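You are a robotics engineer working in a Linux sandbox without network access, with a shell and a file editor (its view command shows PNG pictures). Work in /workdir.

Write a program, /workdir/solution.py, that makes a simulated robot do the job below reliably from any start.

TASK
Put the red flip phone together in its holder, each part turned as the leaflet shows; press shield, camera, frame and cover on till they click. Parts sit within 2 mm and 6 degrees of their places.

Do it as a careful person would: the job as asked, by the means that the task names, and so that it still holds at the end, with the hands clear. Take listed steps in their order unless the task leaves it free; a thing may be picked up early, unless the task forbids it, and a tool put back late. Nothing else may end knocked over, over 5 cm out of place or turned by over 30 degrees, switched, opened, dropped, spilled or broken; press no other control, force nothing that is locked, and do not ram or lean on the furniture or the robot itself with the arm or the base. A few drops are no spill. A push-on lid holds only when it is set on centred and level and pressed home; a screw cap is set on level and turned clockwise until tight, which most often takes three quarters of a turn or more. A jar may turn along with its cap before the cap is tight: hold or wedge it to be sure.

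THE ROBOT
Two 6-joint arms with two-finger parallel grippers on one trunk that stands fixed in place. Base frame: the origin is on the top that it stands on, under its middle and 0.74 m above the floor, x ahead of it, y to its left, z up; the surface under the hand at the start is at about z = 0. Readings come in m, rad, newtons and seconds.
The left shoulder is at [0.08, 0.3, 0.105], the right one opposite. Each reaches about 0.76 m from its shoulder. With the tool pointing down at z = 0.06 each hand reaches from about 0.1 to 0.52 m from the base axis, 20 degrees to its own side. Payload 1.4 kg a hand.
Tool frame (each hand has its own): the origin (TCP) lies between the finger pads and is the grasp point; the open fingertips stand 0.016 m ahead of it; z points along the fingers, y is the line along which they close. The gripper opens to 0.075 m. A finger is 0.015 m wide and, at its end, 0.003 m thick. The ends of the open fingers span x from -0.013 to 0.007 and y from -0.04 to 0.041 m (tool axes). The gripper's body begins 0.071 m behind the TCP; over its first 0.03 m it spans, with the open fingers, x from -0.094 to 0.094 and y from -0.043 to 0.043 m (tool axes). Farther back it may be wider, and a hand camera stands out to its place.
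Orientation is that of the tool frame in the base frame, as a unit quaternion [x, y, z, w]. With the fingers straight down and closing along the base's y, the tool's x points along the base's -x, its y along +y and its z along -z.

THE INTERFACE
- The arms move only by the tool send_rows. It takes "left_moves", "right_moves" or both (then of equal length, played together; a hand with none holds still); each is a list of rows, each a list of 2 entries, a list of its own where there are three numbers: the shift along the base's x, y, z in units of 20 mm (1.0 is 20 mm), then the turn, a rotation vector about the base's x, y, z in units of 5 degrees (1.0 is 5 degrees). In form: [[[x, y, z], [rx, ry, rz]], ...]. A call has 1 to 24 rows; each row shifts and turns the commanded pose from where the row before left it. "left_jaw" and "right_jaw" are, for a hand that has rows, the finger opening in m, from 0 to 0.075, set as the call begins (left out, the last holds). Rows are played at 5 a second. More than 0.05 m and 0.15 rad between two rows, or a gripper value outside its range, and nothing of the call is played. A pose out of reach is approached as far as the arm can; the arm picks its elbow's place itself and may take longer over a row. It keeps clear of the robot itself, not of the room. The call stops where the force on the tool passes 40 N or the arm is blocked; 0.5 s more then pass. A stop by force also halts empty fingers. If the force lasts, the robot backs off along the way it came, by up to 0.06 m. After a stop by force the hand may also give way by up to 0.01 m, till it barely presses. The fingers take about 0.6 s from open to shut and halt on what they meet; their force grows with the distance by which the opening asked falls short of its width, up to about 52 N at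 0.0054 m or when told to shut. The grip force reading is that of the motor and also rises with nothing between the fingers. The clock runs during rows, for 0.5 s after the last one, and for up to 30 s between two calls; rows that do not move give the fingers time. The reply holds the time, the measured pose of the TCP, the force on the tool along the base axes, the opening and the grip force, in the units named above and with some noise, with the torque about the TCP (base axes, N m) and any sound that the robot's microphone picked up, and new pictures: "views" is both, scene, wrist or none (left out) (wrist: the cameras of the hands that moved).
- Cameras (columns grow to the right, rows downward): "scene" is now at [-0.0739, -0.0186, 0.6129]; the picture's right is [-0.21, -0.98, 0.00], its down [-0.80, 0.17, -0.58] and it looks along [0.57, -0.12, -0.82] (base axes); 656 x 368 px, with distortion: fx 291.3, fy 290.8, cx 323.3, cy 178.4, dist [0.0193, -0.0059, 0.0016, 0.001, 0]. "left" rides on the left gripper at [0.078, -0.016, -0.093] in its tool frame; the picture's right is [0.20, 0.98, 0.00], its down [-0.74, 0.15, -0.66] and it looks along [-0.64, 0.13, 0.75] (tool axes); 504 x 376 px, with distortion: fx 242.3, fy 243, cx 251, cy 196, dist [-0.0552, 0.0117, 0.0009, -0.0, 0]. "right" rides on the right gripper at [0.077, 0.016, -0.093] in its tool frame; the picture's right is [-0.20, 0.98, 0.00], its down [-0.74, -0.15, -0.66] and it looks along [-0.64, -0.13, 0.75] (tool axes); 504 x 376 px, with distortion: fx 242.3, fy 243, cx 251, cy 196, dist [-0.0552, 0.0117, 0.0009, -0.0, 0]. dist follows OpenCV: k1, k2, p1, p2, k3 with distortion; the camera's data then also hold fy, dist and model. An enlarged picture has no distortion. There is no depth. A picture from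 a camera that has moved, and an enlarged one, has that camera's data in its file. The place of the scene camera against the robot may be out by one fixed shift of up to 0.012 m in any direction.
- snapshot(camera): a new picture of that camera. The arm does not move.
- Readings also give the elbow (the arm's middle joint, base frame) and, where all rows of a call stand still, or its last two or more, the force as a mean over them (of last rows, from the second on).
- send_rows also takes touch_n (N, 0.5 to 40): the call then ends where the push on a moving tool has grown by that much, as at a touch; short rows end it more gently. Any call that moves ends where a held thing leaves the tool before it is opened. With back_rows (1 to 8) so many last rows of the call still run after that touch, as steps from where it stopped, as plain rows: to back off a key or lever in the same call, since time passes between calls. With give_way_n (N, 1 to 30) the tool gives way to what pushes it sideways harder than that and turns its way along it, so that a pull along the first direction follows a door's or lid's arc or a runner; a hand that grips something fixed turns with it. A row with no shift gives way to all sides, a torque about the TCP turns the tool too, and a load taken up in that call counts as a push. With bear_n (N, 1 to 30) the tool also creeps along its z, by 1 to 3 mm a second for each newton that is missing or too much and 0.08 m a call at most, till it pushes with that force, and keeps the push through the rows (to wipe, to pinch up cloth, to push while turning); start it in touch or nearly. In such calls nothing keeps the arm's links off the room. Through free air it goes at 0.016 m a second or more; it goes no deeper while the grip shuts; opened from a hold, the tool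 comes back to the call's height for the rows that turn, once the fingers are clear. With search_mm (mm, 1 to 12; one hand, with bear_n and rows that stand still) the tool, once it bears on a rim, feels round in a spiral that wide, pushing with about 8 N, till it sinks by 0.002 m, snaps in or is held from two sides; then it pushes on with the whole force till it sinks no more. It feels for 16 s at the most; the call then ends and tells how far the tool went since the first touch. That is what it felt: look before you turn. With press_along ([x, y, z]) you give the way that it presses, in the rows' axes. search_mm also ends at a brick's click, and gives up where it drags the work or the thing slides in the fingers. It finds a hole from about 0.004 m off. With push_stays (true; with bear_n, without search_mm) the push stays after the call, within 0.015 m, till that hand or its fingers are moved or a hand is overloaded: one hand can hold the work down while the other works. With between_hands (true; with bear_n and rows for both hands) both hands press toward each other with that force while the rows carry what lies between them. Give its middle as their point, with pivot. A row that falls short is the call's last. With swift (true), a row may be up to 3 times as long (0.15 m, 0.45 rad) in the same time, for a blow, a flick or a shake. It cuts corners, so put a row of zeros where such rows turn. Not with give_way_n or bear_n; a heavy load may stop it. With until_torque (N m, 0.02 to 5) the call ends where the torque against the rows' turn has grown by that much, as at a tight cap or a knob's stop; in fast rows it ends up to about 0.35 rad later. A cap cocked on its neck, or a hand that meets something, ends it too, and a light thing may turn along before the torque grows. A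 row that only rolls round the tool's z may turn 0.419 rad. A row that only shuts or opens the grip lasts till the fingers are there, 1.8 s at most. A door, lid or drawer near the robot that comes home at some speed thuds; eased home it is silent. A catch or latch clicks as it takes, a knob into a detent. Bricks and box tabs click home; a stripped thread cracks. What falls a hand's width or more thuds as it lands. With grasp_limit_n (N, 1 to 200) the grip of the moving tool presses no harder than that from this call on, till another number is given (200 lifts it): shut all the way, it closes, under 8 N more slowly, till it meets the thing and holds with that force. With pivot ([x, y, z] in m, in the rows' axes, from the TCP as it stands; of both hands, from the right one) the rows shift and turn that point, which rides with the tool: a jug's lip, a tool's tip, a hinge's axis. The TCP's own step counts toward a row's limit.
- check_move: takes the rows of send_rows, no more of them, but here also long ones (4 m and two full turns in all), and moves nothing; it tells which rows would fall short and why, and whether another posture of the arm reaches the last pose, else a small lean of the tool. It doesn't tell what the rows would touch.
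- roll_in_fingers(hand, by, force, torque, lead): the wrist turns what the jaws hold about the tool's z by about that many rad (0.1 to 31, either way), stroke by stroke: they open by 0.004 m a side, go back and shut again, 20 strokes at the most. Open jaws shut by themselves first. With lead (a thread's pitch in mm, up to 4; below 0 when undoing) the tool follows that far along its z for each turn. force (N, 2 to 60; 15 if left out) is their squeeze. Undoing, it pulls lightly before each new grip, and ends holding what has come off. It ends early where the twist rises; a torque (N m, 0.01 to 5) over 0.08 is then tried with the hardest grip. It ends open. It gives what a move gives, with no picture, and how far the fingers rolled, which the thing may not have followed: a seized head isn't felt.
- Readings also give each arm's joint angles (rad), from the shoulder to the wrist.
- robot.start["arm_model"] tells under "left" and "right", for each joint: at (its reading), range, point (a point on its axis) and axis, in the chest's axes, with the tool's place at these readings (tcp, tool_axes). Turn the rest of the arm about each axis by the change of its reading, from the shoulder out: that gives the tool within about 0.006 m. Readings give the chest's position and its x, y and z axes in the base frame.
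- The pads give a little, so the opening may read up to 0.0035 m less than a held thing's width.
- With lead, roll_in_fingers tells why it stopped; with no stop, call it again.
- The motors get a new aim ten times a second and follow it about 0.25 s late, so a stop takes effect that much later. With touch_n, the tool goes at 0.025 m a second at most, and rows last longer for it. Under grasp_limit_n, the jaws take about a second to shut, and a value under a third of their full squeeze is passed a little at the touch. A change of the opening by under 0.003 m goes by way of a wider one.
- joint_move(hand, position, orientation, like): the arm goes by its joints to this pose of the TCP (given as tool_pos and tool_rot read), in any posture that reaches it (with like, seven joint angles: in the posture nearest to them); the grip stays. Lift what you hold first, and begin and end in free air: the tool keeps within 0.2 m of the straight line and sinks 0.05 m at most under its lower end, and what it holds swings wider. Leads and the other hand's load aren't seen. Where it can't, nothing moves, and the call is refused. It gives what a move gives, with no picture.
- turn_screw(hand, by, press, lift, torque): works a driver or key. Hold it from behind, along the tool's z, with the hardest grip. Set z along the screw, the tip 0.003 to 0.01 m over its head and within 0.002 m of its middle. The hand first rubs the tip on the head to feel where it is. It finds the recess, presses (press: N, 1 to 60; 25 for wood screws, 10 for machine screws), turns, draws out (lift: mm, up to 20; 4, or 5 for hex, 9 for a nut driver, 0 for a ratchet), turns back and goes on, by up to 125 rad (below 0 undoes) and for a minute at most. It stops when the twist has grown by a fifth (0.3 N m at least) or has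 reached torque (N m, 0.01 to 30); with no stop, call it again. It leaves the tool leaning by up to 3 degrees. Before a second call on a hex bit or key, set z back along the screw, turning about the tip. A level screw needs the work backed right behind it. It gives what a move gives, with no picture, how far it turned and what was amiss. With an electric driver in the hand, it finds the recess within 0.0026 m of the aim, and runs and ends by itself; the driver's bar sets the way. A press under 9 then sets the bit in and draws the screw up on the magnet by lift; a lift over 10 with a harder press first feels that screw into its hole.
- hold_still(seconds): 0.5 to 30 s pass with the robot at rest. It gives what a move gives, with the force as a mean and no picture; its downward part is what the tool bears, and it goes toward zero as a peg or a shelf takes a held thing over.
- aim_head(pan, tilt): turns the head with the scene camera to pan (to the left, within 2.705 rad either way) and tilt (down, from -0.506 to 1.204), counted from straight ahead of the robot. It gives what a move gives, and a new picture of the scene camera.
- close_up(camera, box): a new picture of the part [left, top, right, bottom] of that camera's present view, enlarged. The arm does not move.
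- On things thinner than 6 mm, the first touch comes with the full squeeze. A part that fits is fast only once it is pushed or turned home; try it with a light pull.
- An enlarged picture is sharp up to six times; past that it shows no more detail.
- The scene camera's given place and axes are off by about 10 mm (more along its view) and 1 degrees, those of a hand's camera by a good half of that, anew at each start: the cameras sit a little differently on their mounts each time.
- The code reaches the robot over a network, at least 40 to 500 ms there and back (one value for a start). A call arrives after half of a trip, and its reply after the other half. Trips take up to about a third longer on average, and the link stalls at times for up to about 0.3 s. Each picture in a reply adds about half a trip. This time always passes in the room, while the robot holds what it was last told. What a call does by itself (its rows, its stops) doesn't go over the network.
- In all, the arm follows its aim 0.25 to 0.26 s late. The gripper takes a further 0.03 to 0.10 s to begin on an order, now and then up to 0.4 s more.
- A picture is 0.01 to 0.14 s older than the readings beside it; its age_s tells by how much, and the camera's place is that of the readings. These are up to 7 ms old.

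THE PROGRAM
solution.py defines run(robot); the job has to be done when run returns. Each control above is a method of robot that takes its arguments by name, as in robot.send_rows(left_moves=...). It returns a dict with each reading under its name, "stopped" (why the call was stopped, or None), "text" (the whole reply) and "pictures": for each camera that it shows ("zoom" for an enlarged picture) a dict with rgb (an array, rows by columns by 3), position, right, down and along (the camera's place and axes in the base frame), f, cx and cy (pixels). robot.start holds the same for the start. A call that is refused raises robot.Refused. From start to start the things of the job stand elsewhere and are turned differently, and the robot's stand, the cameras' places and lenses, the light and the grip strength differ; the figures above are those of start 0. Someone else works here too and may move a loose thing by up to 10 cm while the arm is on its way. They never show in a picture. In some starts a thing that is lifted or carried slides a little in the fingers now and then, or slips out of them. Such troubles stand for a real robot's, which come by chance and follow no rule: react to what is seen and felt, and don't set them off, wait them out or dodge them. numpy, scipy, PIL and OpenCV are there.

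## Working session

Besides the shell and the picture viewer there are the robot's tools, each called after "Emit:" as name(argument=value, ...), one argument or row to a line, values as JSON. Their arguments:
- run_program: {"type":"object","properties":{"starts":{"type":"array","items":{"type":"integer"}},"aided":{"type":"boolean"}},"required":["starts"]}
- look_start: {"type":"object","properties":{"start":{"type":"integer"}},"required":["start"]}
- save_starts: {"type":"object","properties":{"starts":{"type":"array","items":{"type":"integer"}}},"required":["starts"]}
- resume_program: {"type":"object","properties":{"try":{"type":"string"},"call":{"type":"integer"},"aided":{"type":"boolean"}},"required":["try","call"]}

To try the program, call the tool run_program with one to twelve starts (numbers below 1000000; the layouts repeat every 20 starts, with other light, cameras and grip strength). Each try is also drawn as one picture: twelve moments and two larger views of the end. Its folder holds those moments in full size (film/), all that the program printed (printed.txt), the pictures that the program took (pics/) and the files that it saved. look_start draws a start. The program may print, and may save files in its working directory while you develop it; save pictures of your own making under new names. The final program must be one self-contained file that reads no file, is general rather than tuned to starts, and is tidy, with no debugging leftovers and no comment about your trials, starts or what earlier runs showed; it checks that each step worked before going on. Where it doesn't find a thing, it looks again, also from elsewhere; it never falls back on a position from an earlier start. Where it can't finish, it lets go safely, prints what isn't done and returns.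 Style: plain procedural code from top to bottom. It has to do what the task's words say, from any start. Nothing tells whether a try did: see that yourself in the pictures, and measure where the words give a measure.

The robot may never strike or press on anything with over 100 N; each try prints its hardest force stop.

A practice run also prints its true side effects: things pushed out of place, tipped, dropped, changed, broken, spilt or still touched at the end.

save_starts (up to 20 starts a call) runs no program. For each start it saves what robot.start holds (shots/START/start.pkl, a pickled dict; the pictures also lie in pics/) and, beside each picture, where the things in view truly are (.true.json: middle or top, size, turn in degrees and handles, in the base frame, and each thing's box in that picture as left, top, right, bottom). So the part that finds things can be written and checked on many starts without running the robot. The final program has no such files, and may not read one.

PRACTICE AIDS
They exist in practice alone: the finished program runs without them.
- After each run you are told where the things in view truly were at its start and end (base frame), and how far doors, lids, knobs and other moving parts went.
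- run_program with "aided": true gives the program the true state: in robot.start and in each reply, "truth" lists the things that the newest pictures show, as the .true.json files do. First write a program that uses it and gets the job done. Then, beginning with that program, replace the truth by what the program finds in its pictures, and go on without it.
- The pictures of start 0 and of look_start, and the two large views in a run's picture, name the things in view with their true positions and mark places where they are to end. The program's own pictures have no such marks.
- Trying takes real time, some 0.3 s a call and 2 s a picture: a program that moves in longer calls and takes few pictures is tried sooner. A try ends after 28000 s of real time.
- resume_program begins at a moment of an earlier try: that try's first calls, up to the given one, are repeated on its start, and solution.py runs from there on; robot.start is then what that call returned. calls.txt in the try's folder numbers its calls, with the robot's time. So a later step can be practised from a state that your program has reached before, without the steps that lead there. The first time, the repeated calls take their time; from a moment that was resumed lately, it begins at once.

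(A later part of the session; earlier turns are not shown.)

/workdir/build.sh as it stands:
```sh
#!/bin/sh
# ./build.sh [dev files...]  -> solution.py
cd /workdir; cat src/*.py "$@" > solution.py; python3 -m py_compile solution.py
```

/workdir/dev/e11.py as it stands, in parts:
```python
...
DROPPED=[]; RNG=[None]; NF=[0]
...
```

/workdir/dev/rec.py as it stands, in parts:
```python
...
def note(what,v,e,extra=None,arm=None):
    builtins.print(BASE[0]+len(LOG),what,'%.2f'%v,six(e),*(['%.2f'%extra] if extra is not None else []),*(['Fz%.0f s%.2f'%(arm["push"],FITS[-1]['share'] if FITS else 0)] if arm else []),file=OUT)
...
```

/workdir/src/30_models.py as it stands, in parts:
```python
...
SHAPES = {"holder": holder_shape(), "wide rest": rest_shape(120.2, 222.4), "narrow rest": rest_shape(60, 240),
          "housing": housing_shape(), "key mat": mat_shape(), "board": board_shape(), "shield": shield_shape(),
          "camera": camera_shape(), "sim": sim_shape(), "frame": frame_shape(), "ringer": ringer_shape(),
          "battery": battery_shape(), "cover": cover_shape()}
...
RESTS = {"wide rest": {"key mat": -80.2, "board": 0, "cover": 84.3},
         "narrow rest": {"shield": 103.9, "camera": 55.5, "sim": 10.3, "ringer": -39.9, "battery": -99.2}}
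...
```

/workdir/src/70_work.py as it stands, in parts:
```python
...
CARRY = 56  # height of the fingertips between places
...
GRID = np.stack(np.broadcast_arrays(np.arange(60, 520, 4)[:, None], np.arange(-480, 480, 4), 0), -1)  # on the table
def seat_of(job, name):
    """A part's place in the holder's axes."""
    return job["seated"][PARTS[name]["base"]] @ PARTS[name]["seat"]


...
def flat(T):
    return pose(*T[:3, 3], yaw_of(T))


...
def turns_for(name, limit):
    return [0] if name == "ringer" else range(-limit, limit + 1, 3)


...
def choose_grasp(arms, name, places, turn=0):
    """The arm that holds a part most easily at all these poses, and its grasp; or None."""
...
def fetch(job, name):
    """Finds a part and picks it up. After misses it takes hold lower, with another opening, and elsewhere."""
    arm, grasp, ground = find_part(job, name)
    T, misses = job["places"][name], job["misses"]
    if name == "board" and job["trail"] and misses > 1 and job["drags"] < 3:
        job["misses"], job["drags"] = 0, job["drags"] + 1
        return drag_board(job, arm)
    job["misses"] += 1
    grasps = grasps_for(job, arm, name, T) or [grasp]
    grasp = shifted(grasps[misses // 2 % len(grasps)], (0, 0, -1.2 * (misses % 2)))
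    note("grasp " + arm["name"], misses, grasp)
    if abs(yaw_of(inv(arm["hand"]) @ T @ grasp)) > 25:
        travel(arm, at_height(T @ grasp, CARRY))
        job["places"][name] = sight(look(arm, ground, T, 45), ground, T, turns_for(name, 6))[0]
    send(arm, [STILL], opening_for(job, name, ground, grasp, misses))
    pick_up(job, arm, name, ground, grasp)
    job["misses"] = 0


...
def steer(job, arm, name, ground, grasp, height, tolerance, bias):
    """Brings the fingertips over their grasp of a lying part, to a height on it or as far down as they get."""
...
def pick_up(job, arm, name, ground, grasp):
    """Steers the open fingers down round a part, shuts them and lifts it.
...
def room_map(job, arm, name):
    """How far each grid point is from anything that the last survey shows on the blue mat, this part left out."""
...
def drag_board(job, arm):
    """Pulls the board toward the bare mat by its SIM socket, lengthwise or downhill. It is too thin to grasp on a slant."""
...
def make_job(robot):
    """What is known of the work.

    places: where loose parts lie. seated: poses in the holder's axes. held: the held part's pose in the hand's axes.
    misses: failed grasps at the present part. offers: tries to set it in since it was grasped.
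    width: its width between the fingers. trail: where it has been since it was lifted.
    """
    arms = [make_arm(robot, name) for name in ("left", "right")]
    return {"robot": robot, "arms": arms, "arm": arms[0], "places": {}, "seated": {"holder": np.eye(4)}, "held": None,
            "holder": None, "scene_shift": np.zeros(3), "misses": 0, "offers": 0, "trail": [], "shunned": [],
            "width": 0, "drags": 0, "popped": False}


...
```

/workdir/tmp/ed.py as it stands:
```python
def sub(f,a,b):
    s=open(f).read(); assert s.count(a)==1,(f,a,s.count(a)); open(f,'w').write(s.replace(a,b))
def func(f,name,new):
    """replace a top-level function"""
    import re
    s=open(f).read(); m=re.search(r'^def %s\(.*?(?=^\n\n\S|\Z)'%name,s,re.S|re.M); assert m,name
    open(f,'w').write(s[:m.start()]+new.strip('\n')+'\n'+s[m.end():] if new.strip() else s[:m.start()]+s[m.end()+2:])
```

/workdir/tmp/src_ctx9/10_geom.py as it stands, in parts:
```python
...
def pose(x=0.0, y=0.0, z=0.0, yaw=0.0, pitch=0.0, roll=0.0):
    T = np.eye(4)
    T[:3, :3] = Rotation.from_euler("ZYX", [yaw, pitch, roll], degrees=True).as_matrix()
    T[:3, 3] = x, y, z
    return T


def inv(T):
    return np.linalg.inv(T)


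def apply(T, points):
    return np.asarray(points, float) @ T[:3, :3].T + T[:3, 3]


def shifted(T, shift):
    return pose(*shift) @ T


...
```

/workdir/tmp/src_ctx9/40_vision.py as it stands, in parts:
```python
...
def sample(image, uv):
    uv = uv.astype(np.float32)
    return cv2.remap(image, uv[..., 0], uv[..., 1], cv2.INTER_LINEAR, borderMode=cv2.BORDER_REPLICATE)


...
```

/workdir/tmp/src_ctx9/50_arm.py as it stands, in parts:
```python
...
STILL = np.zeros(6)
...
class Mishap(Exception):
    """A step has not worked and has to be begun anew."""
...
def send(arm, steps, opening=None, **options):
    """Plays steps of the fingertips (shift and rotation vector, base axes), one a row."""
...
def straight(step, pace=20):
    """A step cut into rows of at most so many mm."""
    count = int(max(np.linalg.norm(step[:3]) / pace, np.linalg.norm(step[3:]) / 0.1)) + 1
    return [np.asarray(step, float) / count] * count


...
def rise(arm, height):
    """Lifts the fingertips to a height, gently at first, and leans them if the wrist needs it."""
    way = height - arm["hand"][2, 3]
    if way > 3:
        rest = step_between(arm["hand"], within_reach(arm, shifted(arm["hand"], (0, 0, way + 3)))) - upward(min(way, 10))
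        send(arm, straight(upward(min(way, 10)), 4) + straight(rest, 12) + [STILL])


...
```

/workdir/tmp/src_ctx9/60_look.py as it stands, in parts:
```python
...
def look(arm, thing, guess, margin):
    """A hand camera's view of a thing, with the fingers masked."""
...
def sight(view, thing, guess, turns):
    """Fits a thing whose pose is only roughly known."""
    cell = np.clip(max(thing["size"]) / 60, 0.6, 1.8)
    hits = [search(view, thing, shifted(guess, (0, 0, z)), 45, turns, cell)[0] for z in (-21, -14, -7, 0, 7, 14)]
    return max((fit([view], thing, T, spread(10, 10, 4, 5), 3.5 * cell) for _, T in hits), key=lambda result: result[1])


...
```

View /workdir/tmp/a.png

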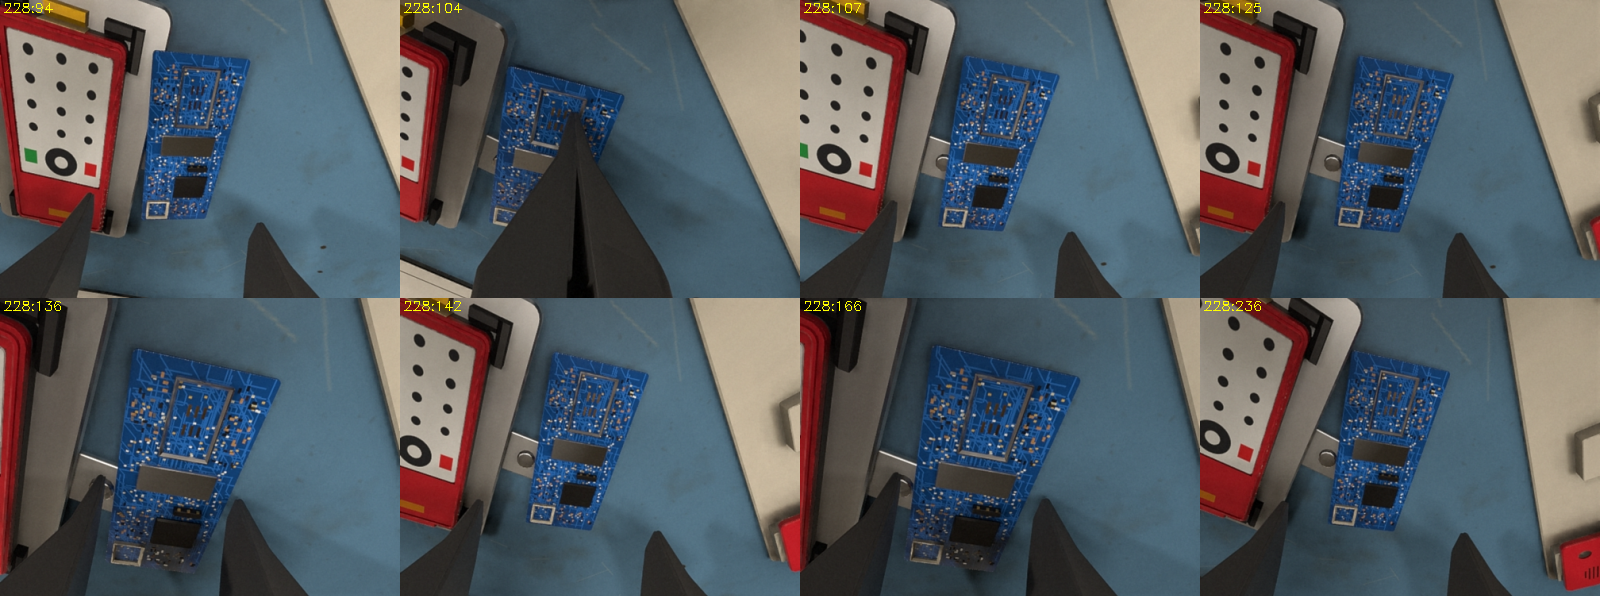

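```bash
cd /workdir/tmp; cat > e89.py <<'EOF'
from ed import *
p='../src/70_work.py'
func(p,'drag_board','''def drag_board(job, arm):
    """Pulls the board toward the bare mat by its SIM socket, lengthwise or downhill. It is too thin to grasp on a slant."""
    T, thing, room = job["places"]["board"], SHAPES["board"], room_map(job, arm, "board")
    socket, downhill = pose(-34), -np.sign(T[2, 1])
    choices = []
    for x, y in ((0, 25 * downhill), (0, 40 * downhill), (-40, 0), (-70, 0), (-100, 0), (-130, 0)):
        goal = flat(T) @ pose(x, y)
        plan = choose_grasp([arm], "board", [T @ socket, goal @ socket])
        clear = np.minimum(sample(room, (apply(goal, thing["edges"][None, :, :3]) - GRID[0, 0])[..., 1::-1] / 4), 14)
        if plan:
            choices.append((clear.mean() + clear.min() / 3 - np.hypot(x, y) / 60, goal @ socket, socket @ plan[1]))
    if not choices:
        raise Mishap("the board cannot be pulled clear")
    _, goal, hook = max(choices, key=lambda choice: choice[0])
    note("drag", 0, inv(flat(T) @ socket) @ goal)
    send(arm, [STILL] * 2, 1)
    for height in (11, 2):
        steer(job, arm, "board", thing, hook, height, [2.5, 2.5, 0.5 + height / 3, 3, 3, 3], np.zeros(3))
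    for _ in range(7):
        way = (goal - job["places"]["board"] @ socket)[:3, 3] * [1, 1, 0]
        if np.linalg.norm(way) < 6:
            break
        way *= min(np.linalg.norm(way) + 4, 32) / np.linalg.norm(way)
        send(arm, [STILL] * 4 + straight(np.r_[way, 0, 0, 0], 3), bear_n=3, press_along=[0, 0, -1])
        guess = shifted(job["places"]["board"], way)
        T, share, _ = sight(look(arm, thing, guess, 30), thing, guess, turns_for("board", 18))
        note("dragged", share, inv(T) @ arm["hand"], arm=arm)
        moved_by = np.linalg.norm(((T - job["places"]["board"]) @ socket)[:2, 3])
        job["places"]["board"] = T if share > 0.5 else guess
        if share < 0.5 or moved_by < 3 or np.linalg.norm((T @ hook - arm["hand"])[:2, 3]) > 14:
            break
    rise(arm, CARRY)
''')
EOF
python3 e89.py; cd ..; cat > dev/e12.py <<'EOF'
_fp2=fit_part
def fit_part(job,name):
    if name in ('housing','board'): _fp2(job,name)
    elif name=='key mat':
        job['seated'][name]=seat_of(job,name); SHAPES['key mat0']=SHAPES[name]
        RESTS['wide']['key mat0']=RESTS['wide'][name]
        SHAPES[name]=dict(SHAPES[name],edges=np.zeros((0,11)),boxes=np.zeros((0,6)),size=(1,1,1))
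EOF
grep -n "RESTS" src/30_models.py; sed -n 1,133p src/30_models.py | tail -30
```

```text
115:RESTS = {"wide rest": {"key mat": -80.2, "board": 0, "cover": 84.3},

def rest_shape(length, width):
    return make_thing((length, width, 13), [block(rectangle(0, 0, length, width, 5.6), 2.57, 3.64, WARM, 2)])


SHAPES = {"holder": holder_shape(), "wide rest": rest_shape(120.2, 222.4), "narrow rest": rest_shape(60, 240),
          "housing": housing_shape(), "key mat": mat_shape(), "board": board_shape(), "shield": shield_shape(),
          "camera": camera_shape(), "sim": sim_shape(), "frame": frame_shape(), "ringer": ringer_shape(),
          "battery": battery_shape(), "cover": cover_shape()}

# Where along its rest a part is laid out.
RESTS = {"wide rest": {"key mat": -80.2, "board": 0, "cover": 84.3},
         "narrow rest": {"shield": 103.9, "camera": 55.5, "sim": 10.3, "ringer": -39.9, "battery": -99.2}}
REST_HEIGHT = 13


def fingertip_shape():
    """The left fingertip's outline as its camera sees it: x toward the tip, y out from the pad."""
    tone = (-0.2, -0.4, -0.6)
    corners = [(-0.11, 1.15), (0, 1.5), (-0.04, 2), (-0.19, 2.45), (-0.6, 2.95), (-1.1, 3.22), (-3, 3.8)]
    edges = np.vstack([line(a, b, 0, tone, step=0.15) for a, b in zip(corners, corners[1:])])
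    edges[:, 2] = np.interp(edges[:, 0], [-3, -1.1, -0.6], [3.13, 0.39, 0])
    return np.vstack([edges, line((-0.48, 0.2), (-0.48, 0.75), 0, tone, step=0.15),
                      line((-3, 0), (-0.7, 0), 0, tone, step=0.25)])


# Sections through a finger in the hand's axes: height, x from, x to, thickness.
FINGER = [(1.7, -0.8, 11, 3.2), (41, -10, 19, 7), (82, -19, 37, 21)]
```

```bash
cd /workdir; cat > dev/e12.py <<'EOF'
_fp2=fit_part
DROPPED+=['housing','key mat','key mat']
def fit_part(job,name):
    if name in ('housing','key mat','board'): _fp2(job,name)
EOF
./build.sh dev/rec.py dev/e11.py dev/e12.py
```

```text
(no output)
```

Emit:
run_program(
  starts=[215,216,217,218,226,228,212,214,225,229],
)

```text
start 215: the program ran to its end; ended at 612 s after 355 calls; force stops 0; side effects: none; picture: runs/046_start215/film.png
truly, at the start (base frame, m): flip phone housing middle [0.297, -0.131, 0.007], turned 100.0 degrees; key mat middle [0.365, 0.23, 0.015], turned -101.0 degrees; circuit board middle [0.381, 0.309, 0.015], turned -101.0 degrees; sim card middle [0.466, -0.099, 0.013], turned -89.0 degrees; ringer middle [0.466, -0.149, 0.015], turned -89.0 degrees; flat battery middle [0.466, -0.208, 0.016], turned -89.0 degrees; shield can middle [0.465, -0.006, 0.014], turned -89.0 degrees; camera module middle [0.465, -0.054, 0.016], turned -89.0 degrees; middle frame middle [0.188, 0.012, 0.005], turned -60.0 degrees; battery cover middle [0.397, 0.391, 0.015], turned -101.0 degrees; wide parts rest middle [0.381, 0.309, 0.007], turned -101.0 degrees; narrow parts rest middle [0.466, -0.11, 0.007], turned -89.0 degrees; leaflet middle [0.616, 0.143, 0.133], turned -88.0 degrees; case hood middle [0.41, 0.615, 0.04], turned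 -90.0 degrees; usb board middle [0.46, 0.725, 0.02], turned -90.0 degrees
truly, at the end (base frame, m): flip phone housing middle [0.373, 0.08, 0.017], turned -90.0 degrees; key mat middle [0.355, 0.079, 0.02], turned -90.0 degrees; circuit board middle [0.37, 0.079, 0.024], turned -90.0 degrees; sim card middle [0.466, -0.099, 0.013], turned -89.0 degrees; ringer middle [0.466, -0.149, 0.015], turned -89.0 degrees; flat battery middle [0.466, -0.208, 0.016], turned -89.0 degrees; shield can middle [0.465, -0.006, 0.014], turned -89.0 degrees; middle frame middle [0.188, 0.012, 0.005], turned -60.0 degrees; battery cover middle [0.397, 0.391, 0.015], turned -101.0 degrees; wide parts rest middle [0.381, 0.309, 0.007], turned -101.0 degrees; case hood middle [0.41, 0.615, 0.04], turned -90.0 degrees; narrow parts rest middle [0.466, -0.11, 0.007], turned -89.0 degrees; leaflet middle [0.616, 0.143, 0.133], turned -88.0 degrees; usb board middle [0.46, 0.725, 0.02], turned -90.0 degrees; board rest middle [0.46, 0.725, 0.007], turned -90.0 degrees

start 216: the program ran to its end; ended at 252 s after 172 calls; force stops 0; side effects: none; picture: runs/046_start216/film.png
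truly, at the start (base frame, m): flip phone housing middle [0.465, -0.303, 0.007], turned 94.0 degrees; key mat middle [0.288, 0.212, 0.015], turned -69.0 degrees; circuit board middle [0.259, 0.287, 0.015], turned -69.0 degrees; sim card middle [0.389, -0.104, 0.013], turned -95.0 degrees; ringer middle [0.385, -0.154, 0.015], turned -95.0 degrees; flat battery middle [0.379, -0.213, 0.016], turned -95.0 degrees; shield can middle [0.398, -0.012, 0.014], turned -95.0 degrees; middle frame middle [0.206, -0.039, 0.005], turned -159.0 degrees; battery cover middle [0.229, 0.365, 0.015], turned -69.0 degrees; wide parts rest middle [0.259, 0.287, 0.007], turned -69.0 degrees; narrow parts rest middle [0.388, -0.115, 0.007], turned -95.0 degrees; leaflet middle [0.579, 0.08, 0.133], turned -90.0 degrees; case hood middle [0.36, 0.615, 0.04], turned -90.0 degrees; usb board middle [0.41, 0.725, 0.02], turned -90.0 degrees; board rest middle [0.41, 0.725, 0.007], turned -90.0 degrees
truly, at the end (base frame, m): flip phone housing middle [0.323, 0.08, 0.017], turned -90.0 degrees; circuit board middle [0.32, 0.08, 0.024], turned -90.0 degrees; sim card middle [0.389, -0.104, 0.013], turned -95.0 degrees; ringer middle [0.385, -0.154, 0.015], turned -95.0 degrees; flat battery middle [0.379, -0.213, 0.016], turned -95.0 degrees; shield can middle [0.398, -0.012, 0.014], turned -95.0 degrees; middle frame middle [0.206, -0.039, 0.005], turned -159.0 degrees; battery cover middle [0.229, 0.365, 0.015], turned -69.0 degrees; wide parts rest middle [0.259, 0.287, 0.007], turned -69.0 degrees; case hood middle [0.36, 0.615, 0.04], turned -90.0 degrees; narrow parts rest middle [0.388, -0.115, 0.007], turned -95.0 degrees; leaflet middle [0.579, 0.08, 0.133], turned -90.0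 degrees

start 217: the program ran to its end; ended at 566 s after 317 calls; force stops 0; side effects: none; picture: runs/046_start217/film.png
truly, at the start (base frame, m): flip phone housing middle [0.192, 0.085, 0.007], turned -34.0 degrees; key mat middle [0.432, 0.208, 0.015], turned -85.0 degrees; circuit board middle [0.425, 0.287, 0.015], turned -85.0 degrees; sim card middle [0.454, -0.109, 0.013], turned -92.0 degrees; ringer middle [0.452, -0.159, 0.015], turned -92.0 degrees; flat battery middle [0.451, -0.218, 0.016], turned -92.0 degrees; shield can middle [0.457, -0.016, 0.014], turned -92.0 degrees; camera module middle [0.455, -0.064, 0.016], turned -92.0 degrees; middle frame middle [0.28, -0.061, 0.005], turned -120.0 degrees; battery cover middle [0.418, 0.371, 0.015], turned -85.0 degrees; wide parts rest middle [0.425, 0.287, 0.007], turned -85.0 degrees; narrow parts rest middle [0.454, -0.12, 0.007], turned -92.0 degrees; leaflet middle [0.622, 0.095, 0.133], turned -91.0 degrees; case hood middle [0.41, 0.615, 0.04], turned -90.0 degrees
truly, at the end (base frame, m): flip phone housing middle [0.372, 0.08, 0.017], turned -90.0 degrees; key mat middle [0.355, 0.08, 0.02], turned -90.0 degrees; circuit board middle [0.37, 0.081, 0.024], turned -90.0 degrees; sim card middle [0.454, -0.109, 0.013], turned -92.0 degrees; ringer middle [0.452, -0.159, 0.015], turned -92.0 degrees; flat battery middle [0.451, -0.218, 0.016], turned -92.0 degrees; shield can middle [0.457, -0.016, 0.014], turned -92.0 degrees; camera module middle [0.455, -0.064, 0.016], turned -92.0 degrees; middle frame middle [0.28, -0.061, 0.005], turned -120.0 degrees; battery cover middle [0.418, 0.371, 0.015], turned -85.0 degrees; wide parts rest middle [0.424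, 0.288, 0.007], turned -85.0 degrees; case hood middle [0.41, 0.615, 0.04], turned -90.0 degrees; narrow parts rest middle [0.454, -0.12, 0.007], turned -92.0 degrees; usb board middle [0.46, 0.725, 0.02], turned -90.0 degrees; leaflet middle [0.622, 0.095, 0.133], turned -91.0 degrees

start 218: the program ran to its end; ended at 646 s after 390 calls; force stops 0; side effects: none; picture: runs/046_start218/film.png
truly, at the start (base frame, m): flip phone housing middle [0.196, -0.033, 0.007], turned 33.0 degrees; key mat middle [0.344, 0.211, 0.015], turned -64.0 degrees; circuit board middle [0.309, 0.283, 0.015], turned -64.0 degrees; sim card middle [0.412, -0.096, 0.013], turned -87.0 degrees; ringer middle [0.415, -0.146, 0.015], turned -87.0 degrees; flat battery middle [0.418, -0.204, 0.016], turned -87.0 degrees; shield can middle [0.408, -0.003, 0.014], turned -87.0 degrees; middle frame middle [0.294, -0.236, 0.005], turned -21.0 degrees; battery cover middle [0.271, 0.358, 0.015], turned -64.0 degrees; wide parts rest middle [0.309, 0.283, 0.007], turned -64.0 degrees; narrow parts rest middle [0.413, -0.107, 0.007], turned -87.0 degrees; leaflet middle [0.569, 0.039, 0.133], turned -90.0 degrees; case hood middle [0.36, 0.615, 0.04], turned -90.0 degrees; usb board middle [0.41, 0.725, 0.02], turned -90.0 degrees; board rest middle [0.41, 0.725, 0.007], turned -90.0 degrees
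truly, at the end (base frame, m): flip phone housing middle [0.323, 0.08, 0.017], turned -90.0 degrees; key mat middle [0.306, 0.081, 0.02], turned -90.0 degrees; circuit board middle [0.32, 0.08, 0.024], turned -90.0 degrees; sim card middle [0.412, -0.096, 0.013], turned -87.0 degrees; ringer middle [0.415, -0.146, 0.015], turned -87.0 degrees; flat battery middle [0.418, -0.204, 0.016], turned -87.0 degrees; shield can middle [0.408, -0.003, 0.014], turned -87.0 degrees; camera module middle [0.41, -0.051, 0.016], turned -87.0 degrees; middle frame middle [0.294, -0.236, 0.005], turned -21.0 degrees; battery cover middle [0.271, 0.358, 0.015], turned -64.0 degrees; wide parts rest middle [0.308, 0.283, 0.007], turned -64.0 degrees; case hood middle [0.36, 0.615, 0.04], turned -90.0 degrees; narrow parts rest middle [0.413, -0.107, 0.007], turned -87.0 degrees; leaflet middle [0.569, 0.039, 0.133], turned -90.0 degrees

start 226: the program ran to its end; ended at 521 s after 338 calls; force stops 0; side effects: none; picture: runs/046_start226/film.png
truly, at the start (base frame, m): flip phone housing middle [0.146, 0.069, 0.007], turned 121.0 degrees; key mat middle [0.349, 0.199, 0.015], turned -82.0 degrees; circuit board middle [0.338, 0.278, 0.015], turned -82.0 degrees; sim card middle [0.383, -0.115, 0.013], turned -85.0 degrees; ringer middle [0.388, -0.164, 0.015], turned -85.0 degrees; flat battery middle [0.393, -0.223, 0.016], turned -85.0 degrees; shield can middle [0.374, -0.022, 0.014], turned -85.0 degrees; middle frame middle [0.276, -0.074, 0.005], turned 176.0 degrees; battery cover middle [0.326, 0.361, 0.015], turned -82.0 degrees; wide parts rest middle [0.338, 0.278, 0.007], turned -82.0 degrees; narrow parts rest middle [0.384, -0.125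, 0.007], turned -85.0 degrees; leaflet middle [0.569, 0.059, 0.133], turned -92.0 degrees; case hood middle [0.36, 0.615, 0.04], turned -90.0 degrees; usb board middle [0.41, 0.725, 0.02], turned -90.0 degrees; board rest middle [0.41, 0.725, 0.007], turned -90.0 degrees
truly, at the end (base frame, m): flip phone housing middle [0.323, 0.08, 0.017], turned -90.0 degrees; key mat middle [0.306, 0.08, 0.02], turned -90.0 degrees; circuit board middle [0.32, 0.08, 0.024], turned -90.0 degrees; sim card middle [0.383, -0.115, 0.013], turned -85.0 degrees; ringer middle [0.388, -0.164, 0.015], turned -85.0 degrees; flat battery middle [0.393, -0.223, 0.016], turned -85.0 degrees; shield can middle [0.374, -0.022, 0.014], turned -85.0 degrees; middle frame middle [0.276, -0.074, 0.005], turned 176.0 degrees; battery cover middle [0.325, 0.36, 0.015], turned -82.0 degrees; wide parts rest middle [0.338, 0.276, 0.007], turned -82.0 degrees; narrow parts rest middle [0.384, -0.125, 0.007], turned -85.0 degrees; case hood middle [0.36, 0.615, 0.04], turned -90.0 degrees; usb board middle [0.41, 0.725, 0.02], turned -90.0 degrees; leaflet middle [0.569, 0.059, 0.133], turned -92.0 degrees

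start 228: the program ran to its end; ended at 281 s after 195 calls; force stops 0; side effects: none; picture: runs/046_start228/film.png
truly, at the start (base frame, m): flip phone housing middle [0.224, -0.007, 0.007], turned -28.0 degrees; key mat middle [0.226, 0.202, 0.015], turned -123.0 degrees; circuit board middle [0.269, 0.269, 0.015], turned -123.0 degrees; sim card middle [0.409, -0.127, 0.013], turned -110.0 degrees; ringer middle [0.392, -0.173, 0.015], turned -110.0 degrees; flat battery middle [0.372, -0.229, 0.016], turned -110.0 degrees; shield can middle [0.441, -0.039, 0.014], turned -110.0 degrees; camera module middle [0.424, -0.084, 0.016], turned -110.0 degrees; middle frame middle [0.258, -0.23, 0.005], turned 63.0 degrees; battery cover middle [0.315, 0.34, 0.015], turned -123.0 degrees; wide parts rest middle [0.269, 0.269, 0.007], turned -123.0 degrees; narrow parts rest middle [0.405, -0.137, 0.007], turned -110.0 degrees; leaflet middle [0.615, 0.11, 0.133], turned -89.0 degrees; case hood middle [0.41, 0.615, 0.04], turned -90.0 degrees
truly, at the end (base frame, m): flip phone housing middle [0.373, 0.08, 0.017], turned -90.0 degrees; circuit board middle [0.37, 0.079, 0.024], turned -90.0 degrees; sim card middle [0.409, -0.127, 0.013], turned -110.0 degrees; ringer middle [0.392, -0.173, 0.015], turned -110.0 degrees; flat battery middle [0.372, -0.229, 0.016], turned -110.0 degrees; shield can middle [0.441, -0.039, 0.014], turned -110.0 degrees; camera module middle [0.424, -0.084, 0.016], turned -110.0 degrees; middle frame middle [0.258, -0.23, 0.005], turned 63.0 degrees; battery cover middle [0.315, 0.34, 0.015], turned -123.0 degrees; wide parts rest middle [0.269, 0.269, 0.007], turned -123.0 degrees; narrow parts rest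 middle [0.405, -0.137, 0.007], turned -110.0 degrees; case hood middle [0.41, 0.615, 0.04], turned -90.0 degrees; leaflet middle [0.615, 0.11, 0.133], turned -89.0 degrees; usb board middle [0.46, 0.725, 0.02], turned -90.0 degrees; board rest middle [0.46, 0.725, 0.007], turned -90.0 degrees

start 212: the program ran to its end; ended at 647 s after 362 calls; force stops 0; side effects: none; picture: runs/046_start212/film.png
truly, at the start (base frame, m): flip phone housing middle [0.245, 0.123, 0.007], turned -10.0 degrees; key mat middle [0.398, 0.154, 0.015], turned -100.0 degrees; circuit board middle [0.411, 0.233, 0.015], turned -100.0 degrees; sim card middle [0.463, -0.175, 0.013], turned -89.0 degrees; ringer middle [0.463, -0.225, 0.015], turned -89.0 degrees; flat battery middle [0.464, -0.284, 0.016], turned -89.0 degrees; shield can middle [0.462, -0.082, 0.014], turned -89.0 degrees; camera module middle [0.462, -0.13, 0.016], turned -89.0 degrees; middle frame middle [0.252, -0.299, 0.005], turned 2.0 degrees; battery cover middle [0.425, 0.316, 0.015], turned -100.0 degrees; wide parts rest middle [0.411, 0.233, 0.007], turned -100.0 degrees; narrow parts rest middle [0.463, -0.186, 0.007], turned -89.0 degrees; case hood middle [0.41, 0.565, 0.04], turned -90.0 degrees; leaflet middle [0.612, 0.037, 0.133], turned -91.0 degrees; contact plate middle [0.35, 0.685, 0.007], turned -90.0 degrees
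truly, at the end (base frame, m): flip phone housing middle [0.373, 0.029, 0.017], turned -90.0 degrees; key mat middle [0.356, 0.029, 0.02], turned -90.0 degrees; circuit board middle [0.371, 0.029, 0.024], turned -90.0 degrees; sim card middle [0.463, -0.175, 0.013], turned -89.0 degrees; ringer middle [0.463, -0.225, 0.015], turned -89.0 degrees; flat battery middle [0.464, -0.284, 0.016], turned -89.0 degrees; shield can middle [0.462, -0.082, 0.014], turned -89.0 degrees; camera module middle [0.462, -0.13, 0.016], turned -89.0 degrees; middle frame middle [0.252, -0.299, 0.005], turned 2.0 degrees; battery cover middle [0.425, 0.316, 0.015], turned -100.0 degrees; wide parts rest middle [0.411, 0.233, 0.007], turned -100.0 degrees; case hood middle [0.41, 0.565, 0.04], turned -90.0 degrees; narrow parts rest middle [0.463, -0.186, 0.007], turned -89.0 degrees; usb board middle [0.46, 0.675, 0.02], turned -90.0 degrees; board rest middle [0.46, 0.675, 0.007], turned -90.0 degrees

start 214: the program ran to its end; ended at 309 s after 239 calls; force stops 0; side effects: none; picture: runs/046_start214/film.png
truly, at the start (base frame, m): flip phone housing middle [0.285, -0.026, 0.007], turned 179.0 degrees; key mat middle [0.382, 0.223, 0.015], turned -54.0 degrees; circuit board middle [0.334, 0.288, 0.015], turned -54.0 degrees; sim card middle [0.439, -0.135, 0.013], turned -83.0 degrees; ringer middle [0.445, -0.184, 0.015], turned -83.0 degrees; flat battery middle [0.453, -0.243, 0.016], turned -83.0 degrees; shield can middle [0.427, -0.042, 0.014], turned -83.0 degrees; camera module middle [0.433, -0.09, 0.016], turned -83.0 degrees; middle frame middle [0.276, -0.203, 0.005], turned 103.0 degrees; battery cover middle [0.285, 0.355, 0.015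], turned -54.0 degrees; wide parts rest middle [0.334, 0.288, 0.007], turned -54.0 degrees; narrow parts rest middle [0.44, -0.146, 0.007], turned -83.0 degrees; leaflet middle [0.614, 0.068, 0.133], turned -88.0 degrees; case hood middle [0.41, 0.615, 0.04], turned -90.0 degrees; usb board middle [0.46, 0.725, 0.02], turned -90.0 degrees; board rest middle [0.46, 0.725, 0.007], turned -90.0 degrees
truly, at the end (base frame, m): flip phone housing middle [0.372, 0.08, 0.017], turned -90.0 degrees; key mat middle [0.355, 0.08, 0.02], turned -90.0 degrees; circuit board middle [0.37, 0.08, 0.024], turned -90.0 degrees; sim card middle [0.439, -0.135, 0.013], turned -83.0 degrees; ringer middle [0.445, -0.184, 0.015], turned -83.0 degrees; flat battery middle [0.453, -0.243, 0.016], turned -83.0 degrees; shield can middle [0.427, -0.042, 0.014], turned -83.0 degrees; camera module middle [0.433, -0.09, 0.016], turned -83.0 degrees; middle frame middle [0.276, -0.203, 0.005], turned 103.0 degrees; battery cover middle [0.284, 0.356, 0.015], turned -54.0 degrees; wide parts rest middle [0.334, 0.288, 0.007], turned -54.0 degrees; narrow parts rest middle [0.44, -0.146, 0.007], turned -83.0 degrees; case hood middle [0.41, 0.615, 0.04], turned -90.0 degrees; leaflet middle [0.614, 0.068, 0.133], turned -88.0 degrees

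start 225: the program ran to its end; ended at 290 s after 214 calls; force stops 0; side effects: none; picture: runs/046_start225/film.png
truly, at the start (base frame, m): flip phone housing middle [0.201, 0.073, 0.007], turned -92.0 degrees; key mat middle [0.359, 0.13, 0.015], turned -94.0 degrees; circuit board middle [0.364, 0.21, 0.015], turned -94.0 degrees; sim card middle [0.402, -0.22, 0.013], turned -89.0 degrees; ringer middle [0.402, -0.27, 0.015], turned -89.0 degrees; flat battery middle [0.403, -0.329, 0.016], turned -89.0 degrees; shield can middle [0.401, -0.127, 0.014], turned -89.0 degrees; camera module middle [0.401, -0.175, 0.016], turned -89.0 degrees; middle frame middle [0.273, -0.26, 0.005], turned 89.0 degrees; battery cover middle [0.37, 0.294, 0.015], turned -94.0 degrees; narrow parts rest middle [0.402, -0.231, 0.007], turned -89.0 degrees; wide parts rest middle [0.364, 0.21, 0.007], turned -94.0 degrees; case hood middle [0.36, 0.515, 0.04], turned -90.0 degrees; leaflet middle [0.568, 0.001, 0.133], turned -89.0 degrees; usb board middle [0.41, 0.625, 0.02], turned -90.0 degrees; board rest middle [0.41, 0.625, 0.007], turned -90.0 degrees
truly, at the end (base frame, m): flip phone housing middle [0.322, -0.02, 0.017], turned -90.0 degrees; key mat middle [0.306, -0.021, 0.02], turned -90.0 degrees; circuit board middle [0.32, -0.02, 0.024], turned -90.0 degrees; sim card middle [0.402, -0.22, 0.013], turned -89.0 degrees; ringer middle [0.402, -0.27, 0.015], turned -89.0 degrees; flat battery middle [0.403, -0.329, 0.016], turned -89.0 degrees; shield can middle [0.401, -0.127, 0.014], turned -89.0 degrees; camera module middle [0.401, -0.175, 0.016], turned -89.0 degrees; middle frame middle [0.273, -0.26, 0.005], turned 89.0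 degrees; battery cover middle [0.37, 0.294, 0.015], turned -94.0 degrees; case hood middle [0.36, 0.515, 0.04], turned -90.0 degrees; wide parts rest middle [0.364, 0.21, 0.007], turned -94.0 degrees; narrow parts rest middle [0.402, -0.231, 0.007], turned -89.0 degrees; usb board middle [0.41, 0.625, 0.02], turned -90.0 degrees; board rest middle [0.41, 0.625, 0.007], turned -90.0 degrees

start 229: the program ran to its end; ended at 812 s after 492 calls; force stops 0; side effects: none; picture: runs/046_start229/film.png
truly, at the start (base frame, m): flip phone housing middle [0.228, -0.077, 0.007], turned -72.0 degrees; key mat middle [0.368, 0.145, 0.015], turned -64.0 degrees; circuit board middle [0.332, 0.217, 0.015], turned -64.0 degrees; sim card middle [0.434, -0.24, 0.013], turned -100.0 degrees; ringer middle [0.425, -0.289, 0.015], turned -100.0 degrees; flat battery middle [0.414, -0.347, 0.016], turned -100.0 degrees; shield can middle [0.451, -0.148, 0.014], turned -100.0 degrees; camera module middle [0.442, -0.195, 0.016], turned -100.0 degrees; middle frame middle [0.249, -0.214, 0.005], turned -104.0 degrees; battery cover middle [0.295, 0.292, 0.015], turned -64.0 degrees; narrow parts rest middle [0.432, -0.25, 0.007], turned -100.0 degrees; wide parts rest middle [0.332, 0.217, 0.007], turned -64.0 degrees; case hood middle [0.41, 0.515, 0.04], turned -90.0 degrees; leaflet middle [0.617, -0.047, 0.133], turned -90.0 degrees; contact plate middle [0.35, 0.635, 0.007], turned -90.0 degrees
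truly, at the end (base frame, m): flip phone housing middle [0.373, -0.02, 0.017], turned -90.0 degrees; key mat middle [0.356, -0.02, 0.02], turned -90.0 degrees; circuit board middle [0.354, -0.012, 0.026], turned -89.0 degrees; sim card middle [0.434, -0.24, 0.013], turned -100.0 degrees; ringer middle [0.425, -0.289, 0.015], turned -100.0 degrees; flat battery middle [0.414, -0.347, 0.016], turned -100.0 degrees; shield can middle [0.451, -0.148, 0.014], turned -100.0 degrees; camera module middle [0.442, -0.195, 0.016], turned -100.0 degrees; middle frame middle [0.249, -0.214, 0.005], turned -104.0 degrees; battery cover middle [0.295, 0.291, 0.015], turned -64.0 degrees; wide parts rest middle [0.332, 0.217, 0.007], turned -64.0 degrees; case hood middle [0.41, 0.515, 0.04], turned -90.0 degrees; narrow parts rest middle [0.432, -0.25, 0.007], turned -100.0 degrees; contact plate middle [0.35, 0.635, 0.007], turned -90.0 degrees; usb board middle [0.46, 0.625, 0.02], turned -90.0 degrees; board rest middle [0.46, 0.625, 0.007], turned -90.0 degrees
GAVEUP board the board could not be fitted
```

```bash
cd /workdir; for s in 215 217 218 226 212 229; do echo "== $s"; sed -n '/done key mat/,$p' runs/046_start$s/out.txt | grep "DROP\|drag\|PRINT\|closer\|result\|nudge" | cut -c1-84 | sed 's/PRINT board: the fingers have not shut on the board/MISS/' | head -75; done | awk '{printf "%s\n",$0}' | head -230
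```

```text
== 215
165 DROP 0.53 [399.48 184.48 62.55 | -0.85 -0.46 -8.51]
167 PRINT board: dropped
172 closer 0.84 [403.04 182.09 4.64 | 5.09 -2.10 -9.48]
188 DROP 0.62 [390.93 118.32 60.15 | 2.28 -1.86 -5.47]
190 PRINT board: dropped
198 result 0.30 [-1.10 -0.28 1.89 | 2.53 -1.56 0.63] 1.39
204 result 0.30 [2.16 -1.30 -1.16 | -0.13 0.15 -0.06] 2.18
207 closer 0.77 [402.93 142.13 6.27 | -1.45 3.87 -3.52]
220 MISS
226 closer 0.78 [400.56 141.64 7.26 | -1.71 4.95 -3.40]
236 MISS
242 closer 0.76 [400.83 141.69 6.91 | -1.79 5.00 -3.35]
242 drag 0.00 [-130.00 0.00 0.00 | 0.00 0.00 -0.00]
249 dragged 0.68 [-52.48 2.88 1.89 | -3.00 9.25 0.56] Fz2 s0.68
253 closer 0.80 [390.66 145.03 5.16 | -9.59 0.88 -5.04]
268 MISS
274 closer 0.83 [388.77 140.95 5.93 | -10.90 0.40 -2.48]
335 result 0.66 [-0.26 0.36 0.60 | -1.25 0.03 0.17] 0.52
340 nudge 0.00 [6.44 -10.57 0.00 | 0.00 0.00 0.00] Fz2 s0.88
354 result 0.76 [0.64 -0.40 -0.15 | -0.80 0.18 0.02] 0.65
355 PRINT Not fitted: shield, camera, sim, frame, ringer, battery, cover
== 217
143 DROP 0.55 [414.42 175.61 64.18 | 0.14 -0.69 2.70]
145 PRINT board: dropped
150 closer 0.85 [415.12 173.35 3.16 | 7.03 0.04 2.01]
161 MISS
167 closer 0.86 [415.35 174.25 3.91 | 7.33 0.10 2.21]
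178 PRINT board: the board is not in the hand as it was
183 closer 0.85 [414.70 174.19 3.66 | 7.15 0.12 2.05]
183 drag 0.00 [-100.00 -0.00 0.00 | 0.00 0.00 0.00]
190 dragged 0.82 [-42.77 0.28 0.36 | 3.68 -1.81 -1.70] Fz4 s0.82
192 dragged 0.68 [-41.92 -0.71 -1.59 | 8.57 -0.80 -0.33] Fz4 s0.68
194 dragged 0.78 [-43.42 -2.26 1.16 | 7.61 0.78 -0.42] Fz5 s0.78
196 dragged 0.64 [-43.09 -2.91 0.62 | 8.25 -1.31 0.09] Fz3 s0.64
198 dragged 0.69 [-42.93 -2.97 0.86 | 6.74 -2.95 -0.27] Fz4 s0.69
202 closer 0.86 [308.79 170.28 0.00 | 1.08 -0.46 1.93]
219 DROP 0.66 [358.74 116.73 58.14 | 0.73 -0.97 0.93]
221 PRINT board: dropped
223 PRINT board: the board is not in the hand as it was
231 result 0.37 [-1.18 -0.19 2.64 | 4.14 -0.19 -0.00] 1.19
237 result 0.35 [-1.09 -0.26 2.72 | 4.42 -0.11 0.06] 1.12
240 closer 0.45 [349.28 87.48 13.79 | -0.57 0.01 0.69]
251 closer 0.87 [355.77 145.86 5.91 | -13.19 -0.03 -0.80]
315 result 0.78 [0.04 0.59 -0.10 | -0.11 -0.12 -0.03] 0.62
317 PRINT Not fitted: shield, camera, sim, frame, ringer, battery, cover
== 218
148 DROP 0.83 [335.93 115.70 64.21 | -0.84 0.07 0.19]
150 PRINT board: dropped
158 result 0.32 [-1.21 -0.19 2.04 | 2.40 -1.53 0.47] 1.43
164 result 0.33 [-1.20 -0.08 2.05 | 2.38 -1.41 0.50] 1.43
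167 closer 0.82 [328.05 137.69 7.30 | -14.05 0.78 -2.44]
179 MISS
185 closer 0.86 [327.58 137.34 6.20 | -13.69 0.81 -1.71]
195 MISS
201 closer 0.85 [326.48 136.10 6.31 | -13.96 1.45 -2.05]
201 drag 0.00 [-130.00 -0.00 0.00 | 0.00 0.00 -0.00]
208 dragged 0.71 [-42.79 -1.43 0.82 | 0.01 -6.32 0.05] Fz5 s0.71
210 dragged 0.77 [-43.09 2.52 0.86 | -4.19 0.01 0.12] Fz3 s0.77
212 dragged 0.74 [-55.31 6.23 4.02 | -16.54 6.73 -0.52] Fz2 s0.74
216 closer 0.85 [255.21 133.60 6.70 | -15.53 0.20 -1.30]
227 MISS
233 closer 0.85 [255.48 132.95 6.75 | -15.71 0.10 -1.33]
247 MISS
253 closer 0.85 [251.98 131.20 6.29 | -15.75 -0.97 6.38]
253 drag 0.00 [-70.00 0.00 0.00 | 0.00 0.00 0.00]
262 dragged 0.59 [-85.84 -2.57 18.40 | 0.36 -3.37 0.91] Fz1 s0.59
266 closer 0.88 [245.31 132.54 6.49 | -15.60 -1.07 7.74]
280 MISS
286 closer 0.85 [244.29 130.97 6.34 | -15.09 -1.44 10.00]
298 MISS
304 closer 0.85 [244.63 129.78 6.00 | -15.44 -1.62 10.86]
304 drag 0.00 [0.00 25.00 0.00 | 0.00 0.00 0.00]
313 dragged 0.77 [-38.69 6.13 2.22 | -18.89 -3.50 -0.12] Fz-0 s0.77
315 dragged 0.77 [-38.57 5.94 1.39 | -20.00 -4.15 0.72] Fz5 s0.77
320 closer 0.88 [237.95 164.88 -0.24 | 0.61 0.20 9.35]
333 DROP 0.76 [307.47 100.18 57.63 | 0.36 -0.45 0.22]
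335 PRINT board: dropped
344 result 0.22 [-0.61 0.68 0.09 | -1.07 -2.86 -0.14] 0.78
351 result 0.24 [-0.67 1.28 0.37 | -2.26 -2.46 -0.63] 1.81
354 closer 0.83 [308.10 101.80 24.22 | 0.35 -0.07 0.55]
389 result 0.71 [-0.21 0.29 0.47 | -1.07 0.18 0.03] 0.32
390 PRINT Not fitted: shield, camera, sim, frame, ringer, battery, cover
== 226
136 DROP 0.34 [353.48 211.70 61.74 | -0.79 -0.66 8.54]
138 PRINT board: dropped
143 closer 0.87 [354.15 211.33 12.71 | -18.59 -3.05 6.06]
159 DROP 0.84 [333.21 101.74 58.82 | -3.49 0.62 3.83]
161 PRINT board: dropped
169 result 0.39 [2.49 -1.60 -1.59 | 0.09 0.64 -0.11] 2.54
175 result 0.38 [2.49 -1.57 -1.56 | 0.19 0.62 -0.08] 2.53
178 closer 0.82 [331.34 139.79 7.58 | -14.23 -0.13 5.46]
189 MISS
195 closer 0.88 [333.42 138.33 6.58 | -14.26 -0.26 5.96]
206 MISS
212 closer 0.88 [333.05 138.09 6.45 | -14.40 -0.16 6.61]
212 drag 0.00 [-70.00 0.00 0.00 | 0.00 0.00 0.00]
221 dragged 0.69 [-42.66 -4.55 0.35 | 0.79 -7.02 -0.08] Fz5 s0.69
223 dragged 0.74 [-43.02 -4.04 1.17 | -1.36 -0.11 -3.97] Fz-1 s0.74
225 dragged 0.33 [-61.29 -7.94 15.58 | 0.09 -0.11 6.09] Fz-0 s0.33
229 closer 0.86 [267.74 135.11 8.47 | -12.65 -3.88 12.81]
243 MISS
249 closer 0.89 [267.61 135.35 8.40 | -12.53 -3.96 12.49]
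261 MISS
267 closer 0.89 [267.59 135.57 8.30 | -12.30 -3.92 12.52]
267 drag 0.00 [0.00 25.00 0.00 | 0.00 0.00 0.00]
274 dragged 0.43 [-40.51 4.00 3.93 | 0.94 -5.63 9.24] Fz1 s0.43
278 closer 0.83 [265.63 154.52 3.49 | 0.17 -2.40 13.02]
287 PRINT board: the fingers do not get round the board
294 closer 0.83 [265.73 154.51 3.60 | 0.57 -2.50 12.91]
337 result 0.77 [-0.27 0.16 0.40 | -1.30 0.07 0.25] 0.39
338 PRINT Not fitted: shield, camera, sim, frame, ringer, battery, cover
== 212
142 DROP 0.68 [397.29 92.96 64.21 | -0.24 -0.28 1.38]
144 PRINT board: dropped
149 closer 0.85 [394.63 96.65 6.17 | -12.73 0.40 -1.91]
159 MISS
165 closer 0.85 [394.95 96.43 5.47 | -12.75 0.64 -1.86]
175 MISS
181 closer 0.85 [394.22 95.02 5.98 | -13.11 0.75 -2.09]
181 drag 0.00 [-40.00 0.00 0.00 | 0.00 0.00 0.00]
188 dragged 0.94 [-44.02 -5.53 2.28 | -12.21 0.82 2.83] Fz4 s0.94
190 dragged 0.85 [-43.20 -6.69 1.39 | -17.15 -1.35 -3.88] Fz6 s0.85
194 closer 0.87 [340.35 94.52 4.50 | -1.07 -3.66 2.82]
204 MISS
210 closer 0.85 [341.11 95.19 4.93 | -0.66 -3.80 2.89]
220 MISS
226 closer 0.86 [340.56 95.57 4.73 | -0.61 -3.81 2.81]
226 drag 0.00 [-0.00 25.00 0.00 | 0.00 0.00 0.00]
233 dragged 0.79 [-39.23 5.20 0.89 | -5.78 -6.42 0.37] Fz6 s0.79
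235 dragged 0.82 [-40.11 4.85 0.87 | -5.64 -6.66 2.26] Fz4 s0.82
239 closer 0.86 [337.66 121.63 3.11 | 2.89 -2.15 -6.73]
256 PRINT board: stopped in row 4 (left hand): the held thing left the tool; the com
262 closer 0.83 [335.83 121.92 3.17 | 5.80 -0.13 -1.26]
278 DROP 0.70 [361.06 62.81 57.10 | 3.60 7.12 2.78]
280 PRINT board: dropped
288 result 0.32 [-1.25 -0.08 2.20 | 2.61 -1.19 0.66] 1.54
294 result 0.34 [-1.56 0.10 3.07 | 3.72 0.03 0.01] 1.56
298 closer 0.86 [352.57 90.10 6.74 | -13.76 -0.75 5.48]
311 MISS
317 closer 0.89 [354.33 84.01 7.26 | -16.01 -1.13 5.74]
361 result 0.88 [0.38 -0.39 -0.15 | -0.82 0.02 0.10] 0.48
362 PRINT Not fitted: shield, camera, sim, frame, ringer, battery, cover
== 229
149 PRINT board: stopped in row 6 (left hand): the held thing left the tool; the com
154 closer 0.83 [361.63 182.96 3.88 | -0.34 -0.40 26.89]
159 PRINT board: the fingers do not get round the board
166 closer 0.82 [360.67 182.43 3.97 | -0.35 -0.39 26.69]
171 PRINT board: the fingers do not get round the board
178 closer 0.83 [360.86 182.23 3.93 | -0.34 -0.47 26.62]
178 drag 0.00 [-130.00 -0.00 0.00 | 0.00 0.00 0.00]
185 dragged 0.69 [-42.82 -4.40 0.79 | 0.43 -4.95 1.60] Fz3 s0.69
187 dragged 0.60 [-55.61 -3.06 2.29 | -0.22 -5.05 2.58] Fz4 s0.60
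191 closer 0.81 [325.19 165.23 3.94 | -0.48 0.14 24.82]
196 PRINT board: the fingers do not get round the board
203 closer 0.81 [324.52 164.97 4.39 | -0.27 -0.03 24.92]
208 PRINT board: the fingers do not get round the board
215 closer 0.80 [324.98 164.62 4.24 | -0.53 0.20 24.64]
215 drag 0.00 [-100.00 0.00 0.00 | 0.00 0.00 -0.00]
222 dragged 0.61 [-43.81 -1.19 1.93 | 0.35 -0.71 -0.37] Fz8 s0.61
224 dragged 0.61 [-88.93 -29.25 7.18 | 0.66 3.69 19.01] Fz5 s0.61
228 closer 0.87 [307.12 155.49 4.26 | -0.67 -0.13 26.15]
241 PRINT board: stopped in row 6 (left hand): the held thing left the tool; the com
247 closer 0.84 [304.42 150.95 4.31 | -0.43 0.15 32.54]
262 PRINT board: stopped in row 5 (left hand): the held thing left the tool; the com
268 closer 0.79 [303.59 148.87 4.57 | -0.50 0.20 36.76]
268 drag 0.00 [-70.00 0.00 0.00 | 0.00 0.00 0.00]
275 dragged 0.59 [-43.25 1.32 1.08 | 0.04 -1.56 -0.98] Fz6 s0.59
277 dragged 0.51 [-43.95 1.77 1.44 | -2.81 -1.76 -0.68] Fz6 s0.51
279 dragged 0.59 [-44.18 2.81 1.48 | -3.69 -3.92 -0.02] Fz6 s0.59
283 closer 0.81 [244.53 104.44 1.00 | 0.14 -0.11 37.11]
298 DROP 0.59 [328.13 24.83 57.77 | 0.08 -0.21 15.25]
300 PRINT board: dropped
306 closer 0.86 [315.69 48.94 9.75 | -14.62 -1.11 12.22]
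318 MISS
325 closer 0.83 [318.23 38.97 8.11 | -15.90 -2.21 13.71]
335 MISS
341 closer 0.83 [318.36 38.06 8.12 | -16.12 -2.26 14.01]
355 MISS
361 closer 0.84 [320.49 39.54 8.19 | -15.93 -2.36 13.44]
375 MISS
381 closer 0.81 [320.12 41.16 7.45 | -15.36 -2.42 15.07]
395 MISS
401 closer 0.83 [320.00 39.37 8.10 | -15.91 -2.17 13.83]
415 MISS
429 closer 0.82 [320.22 39.51 7.80 | -15.82 -1.91 12.34]
441 MISS
447 closer 0.82 [319.44 40.61 7.60 | -15.34 -2.33 15.59]
463 PRINT board: the board is not in the hand as it was
467 PRINT board: the board is not in the hand as it was
471 PRINT board: the board is not in the hand as it was
471 PRINT GAVEUP board the board could not be fitted
472 PRINT stopped in row 5 (left hand): the held thing left the tool; the commanded 
492 PRINT Not fitted: frame, ringer, battery, cover
```

```bash
cd /workdir/tmp; cat > e90.py <<'EOF'
from ed import *
p='../src/70_work.py'
sub(p,'''            choices.append((clear.mean() + clear.min() / 3 - np.hypot(x, y) / 60, goal @ socket, socket @ plan[1]))
''','''            merit = clear.mean() + clear.min() / 3 - np.hypot(x, y) / 60 + 30 * abs(T[2, 1]) * (x == 0)
            choices.append((merit, goal @ socket, socket @ plan[1]))
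''')
sub(p,'''    pick_up(job, arm, name, ground, grasp)
    job["misses"] = 0
''','''    pick_up(job, arm, name, ground, grasp)
    job["misses"] = job["drags"] = 0
''')
sub(p,'''    misses: failed grasps at the present part. offers: tries to set it in since it was grasped.
''','''    misses, drags: failed grasps and pulls at the present part. offers: tries to set it in since it was grasped.
''')
EOF
python3 e90.py; cd ..; cp -r src tmp/src_ctx10; ./build.sh dev/rec.py dev/e9.py
```

```text
(no output)
```

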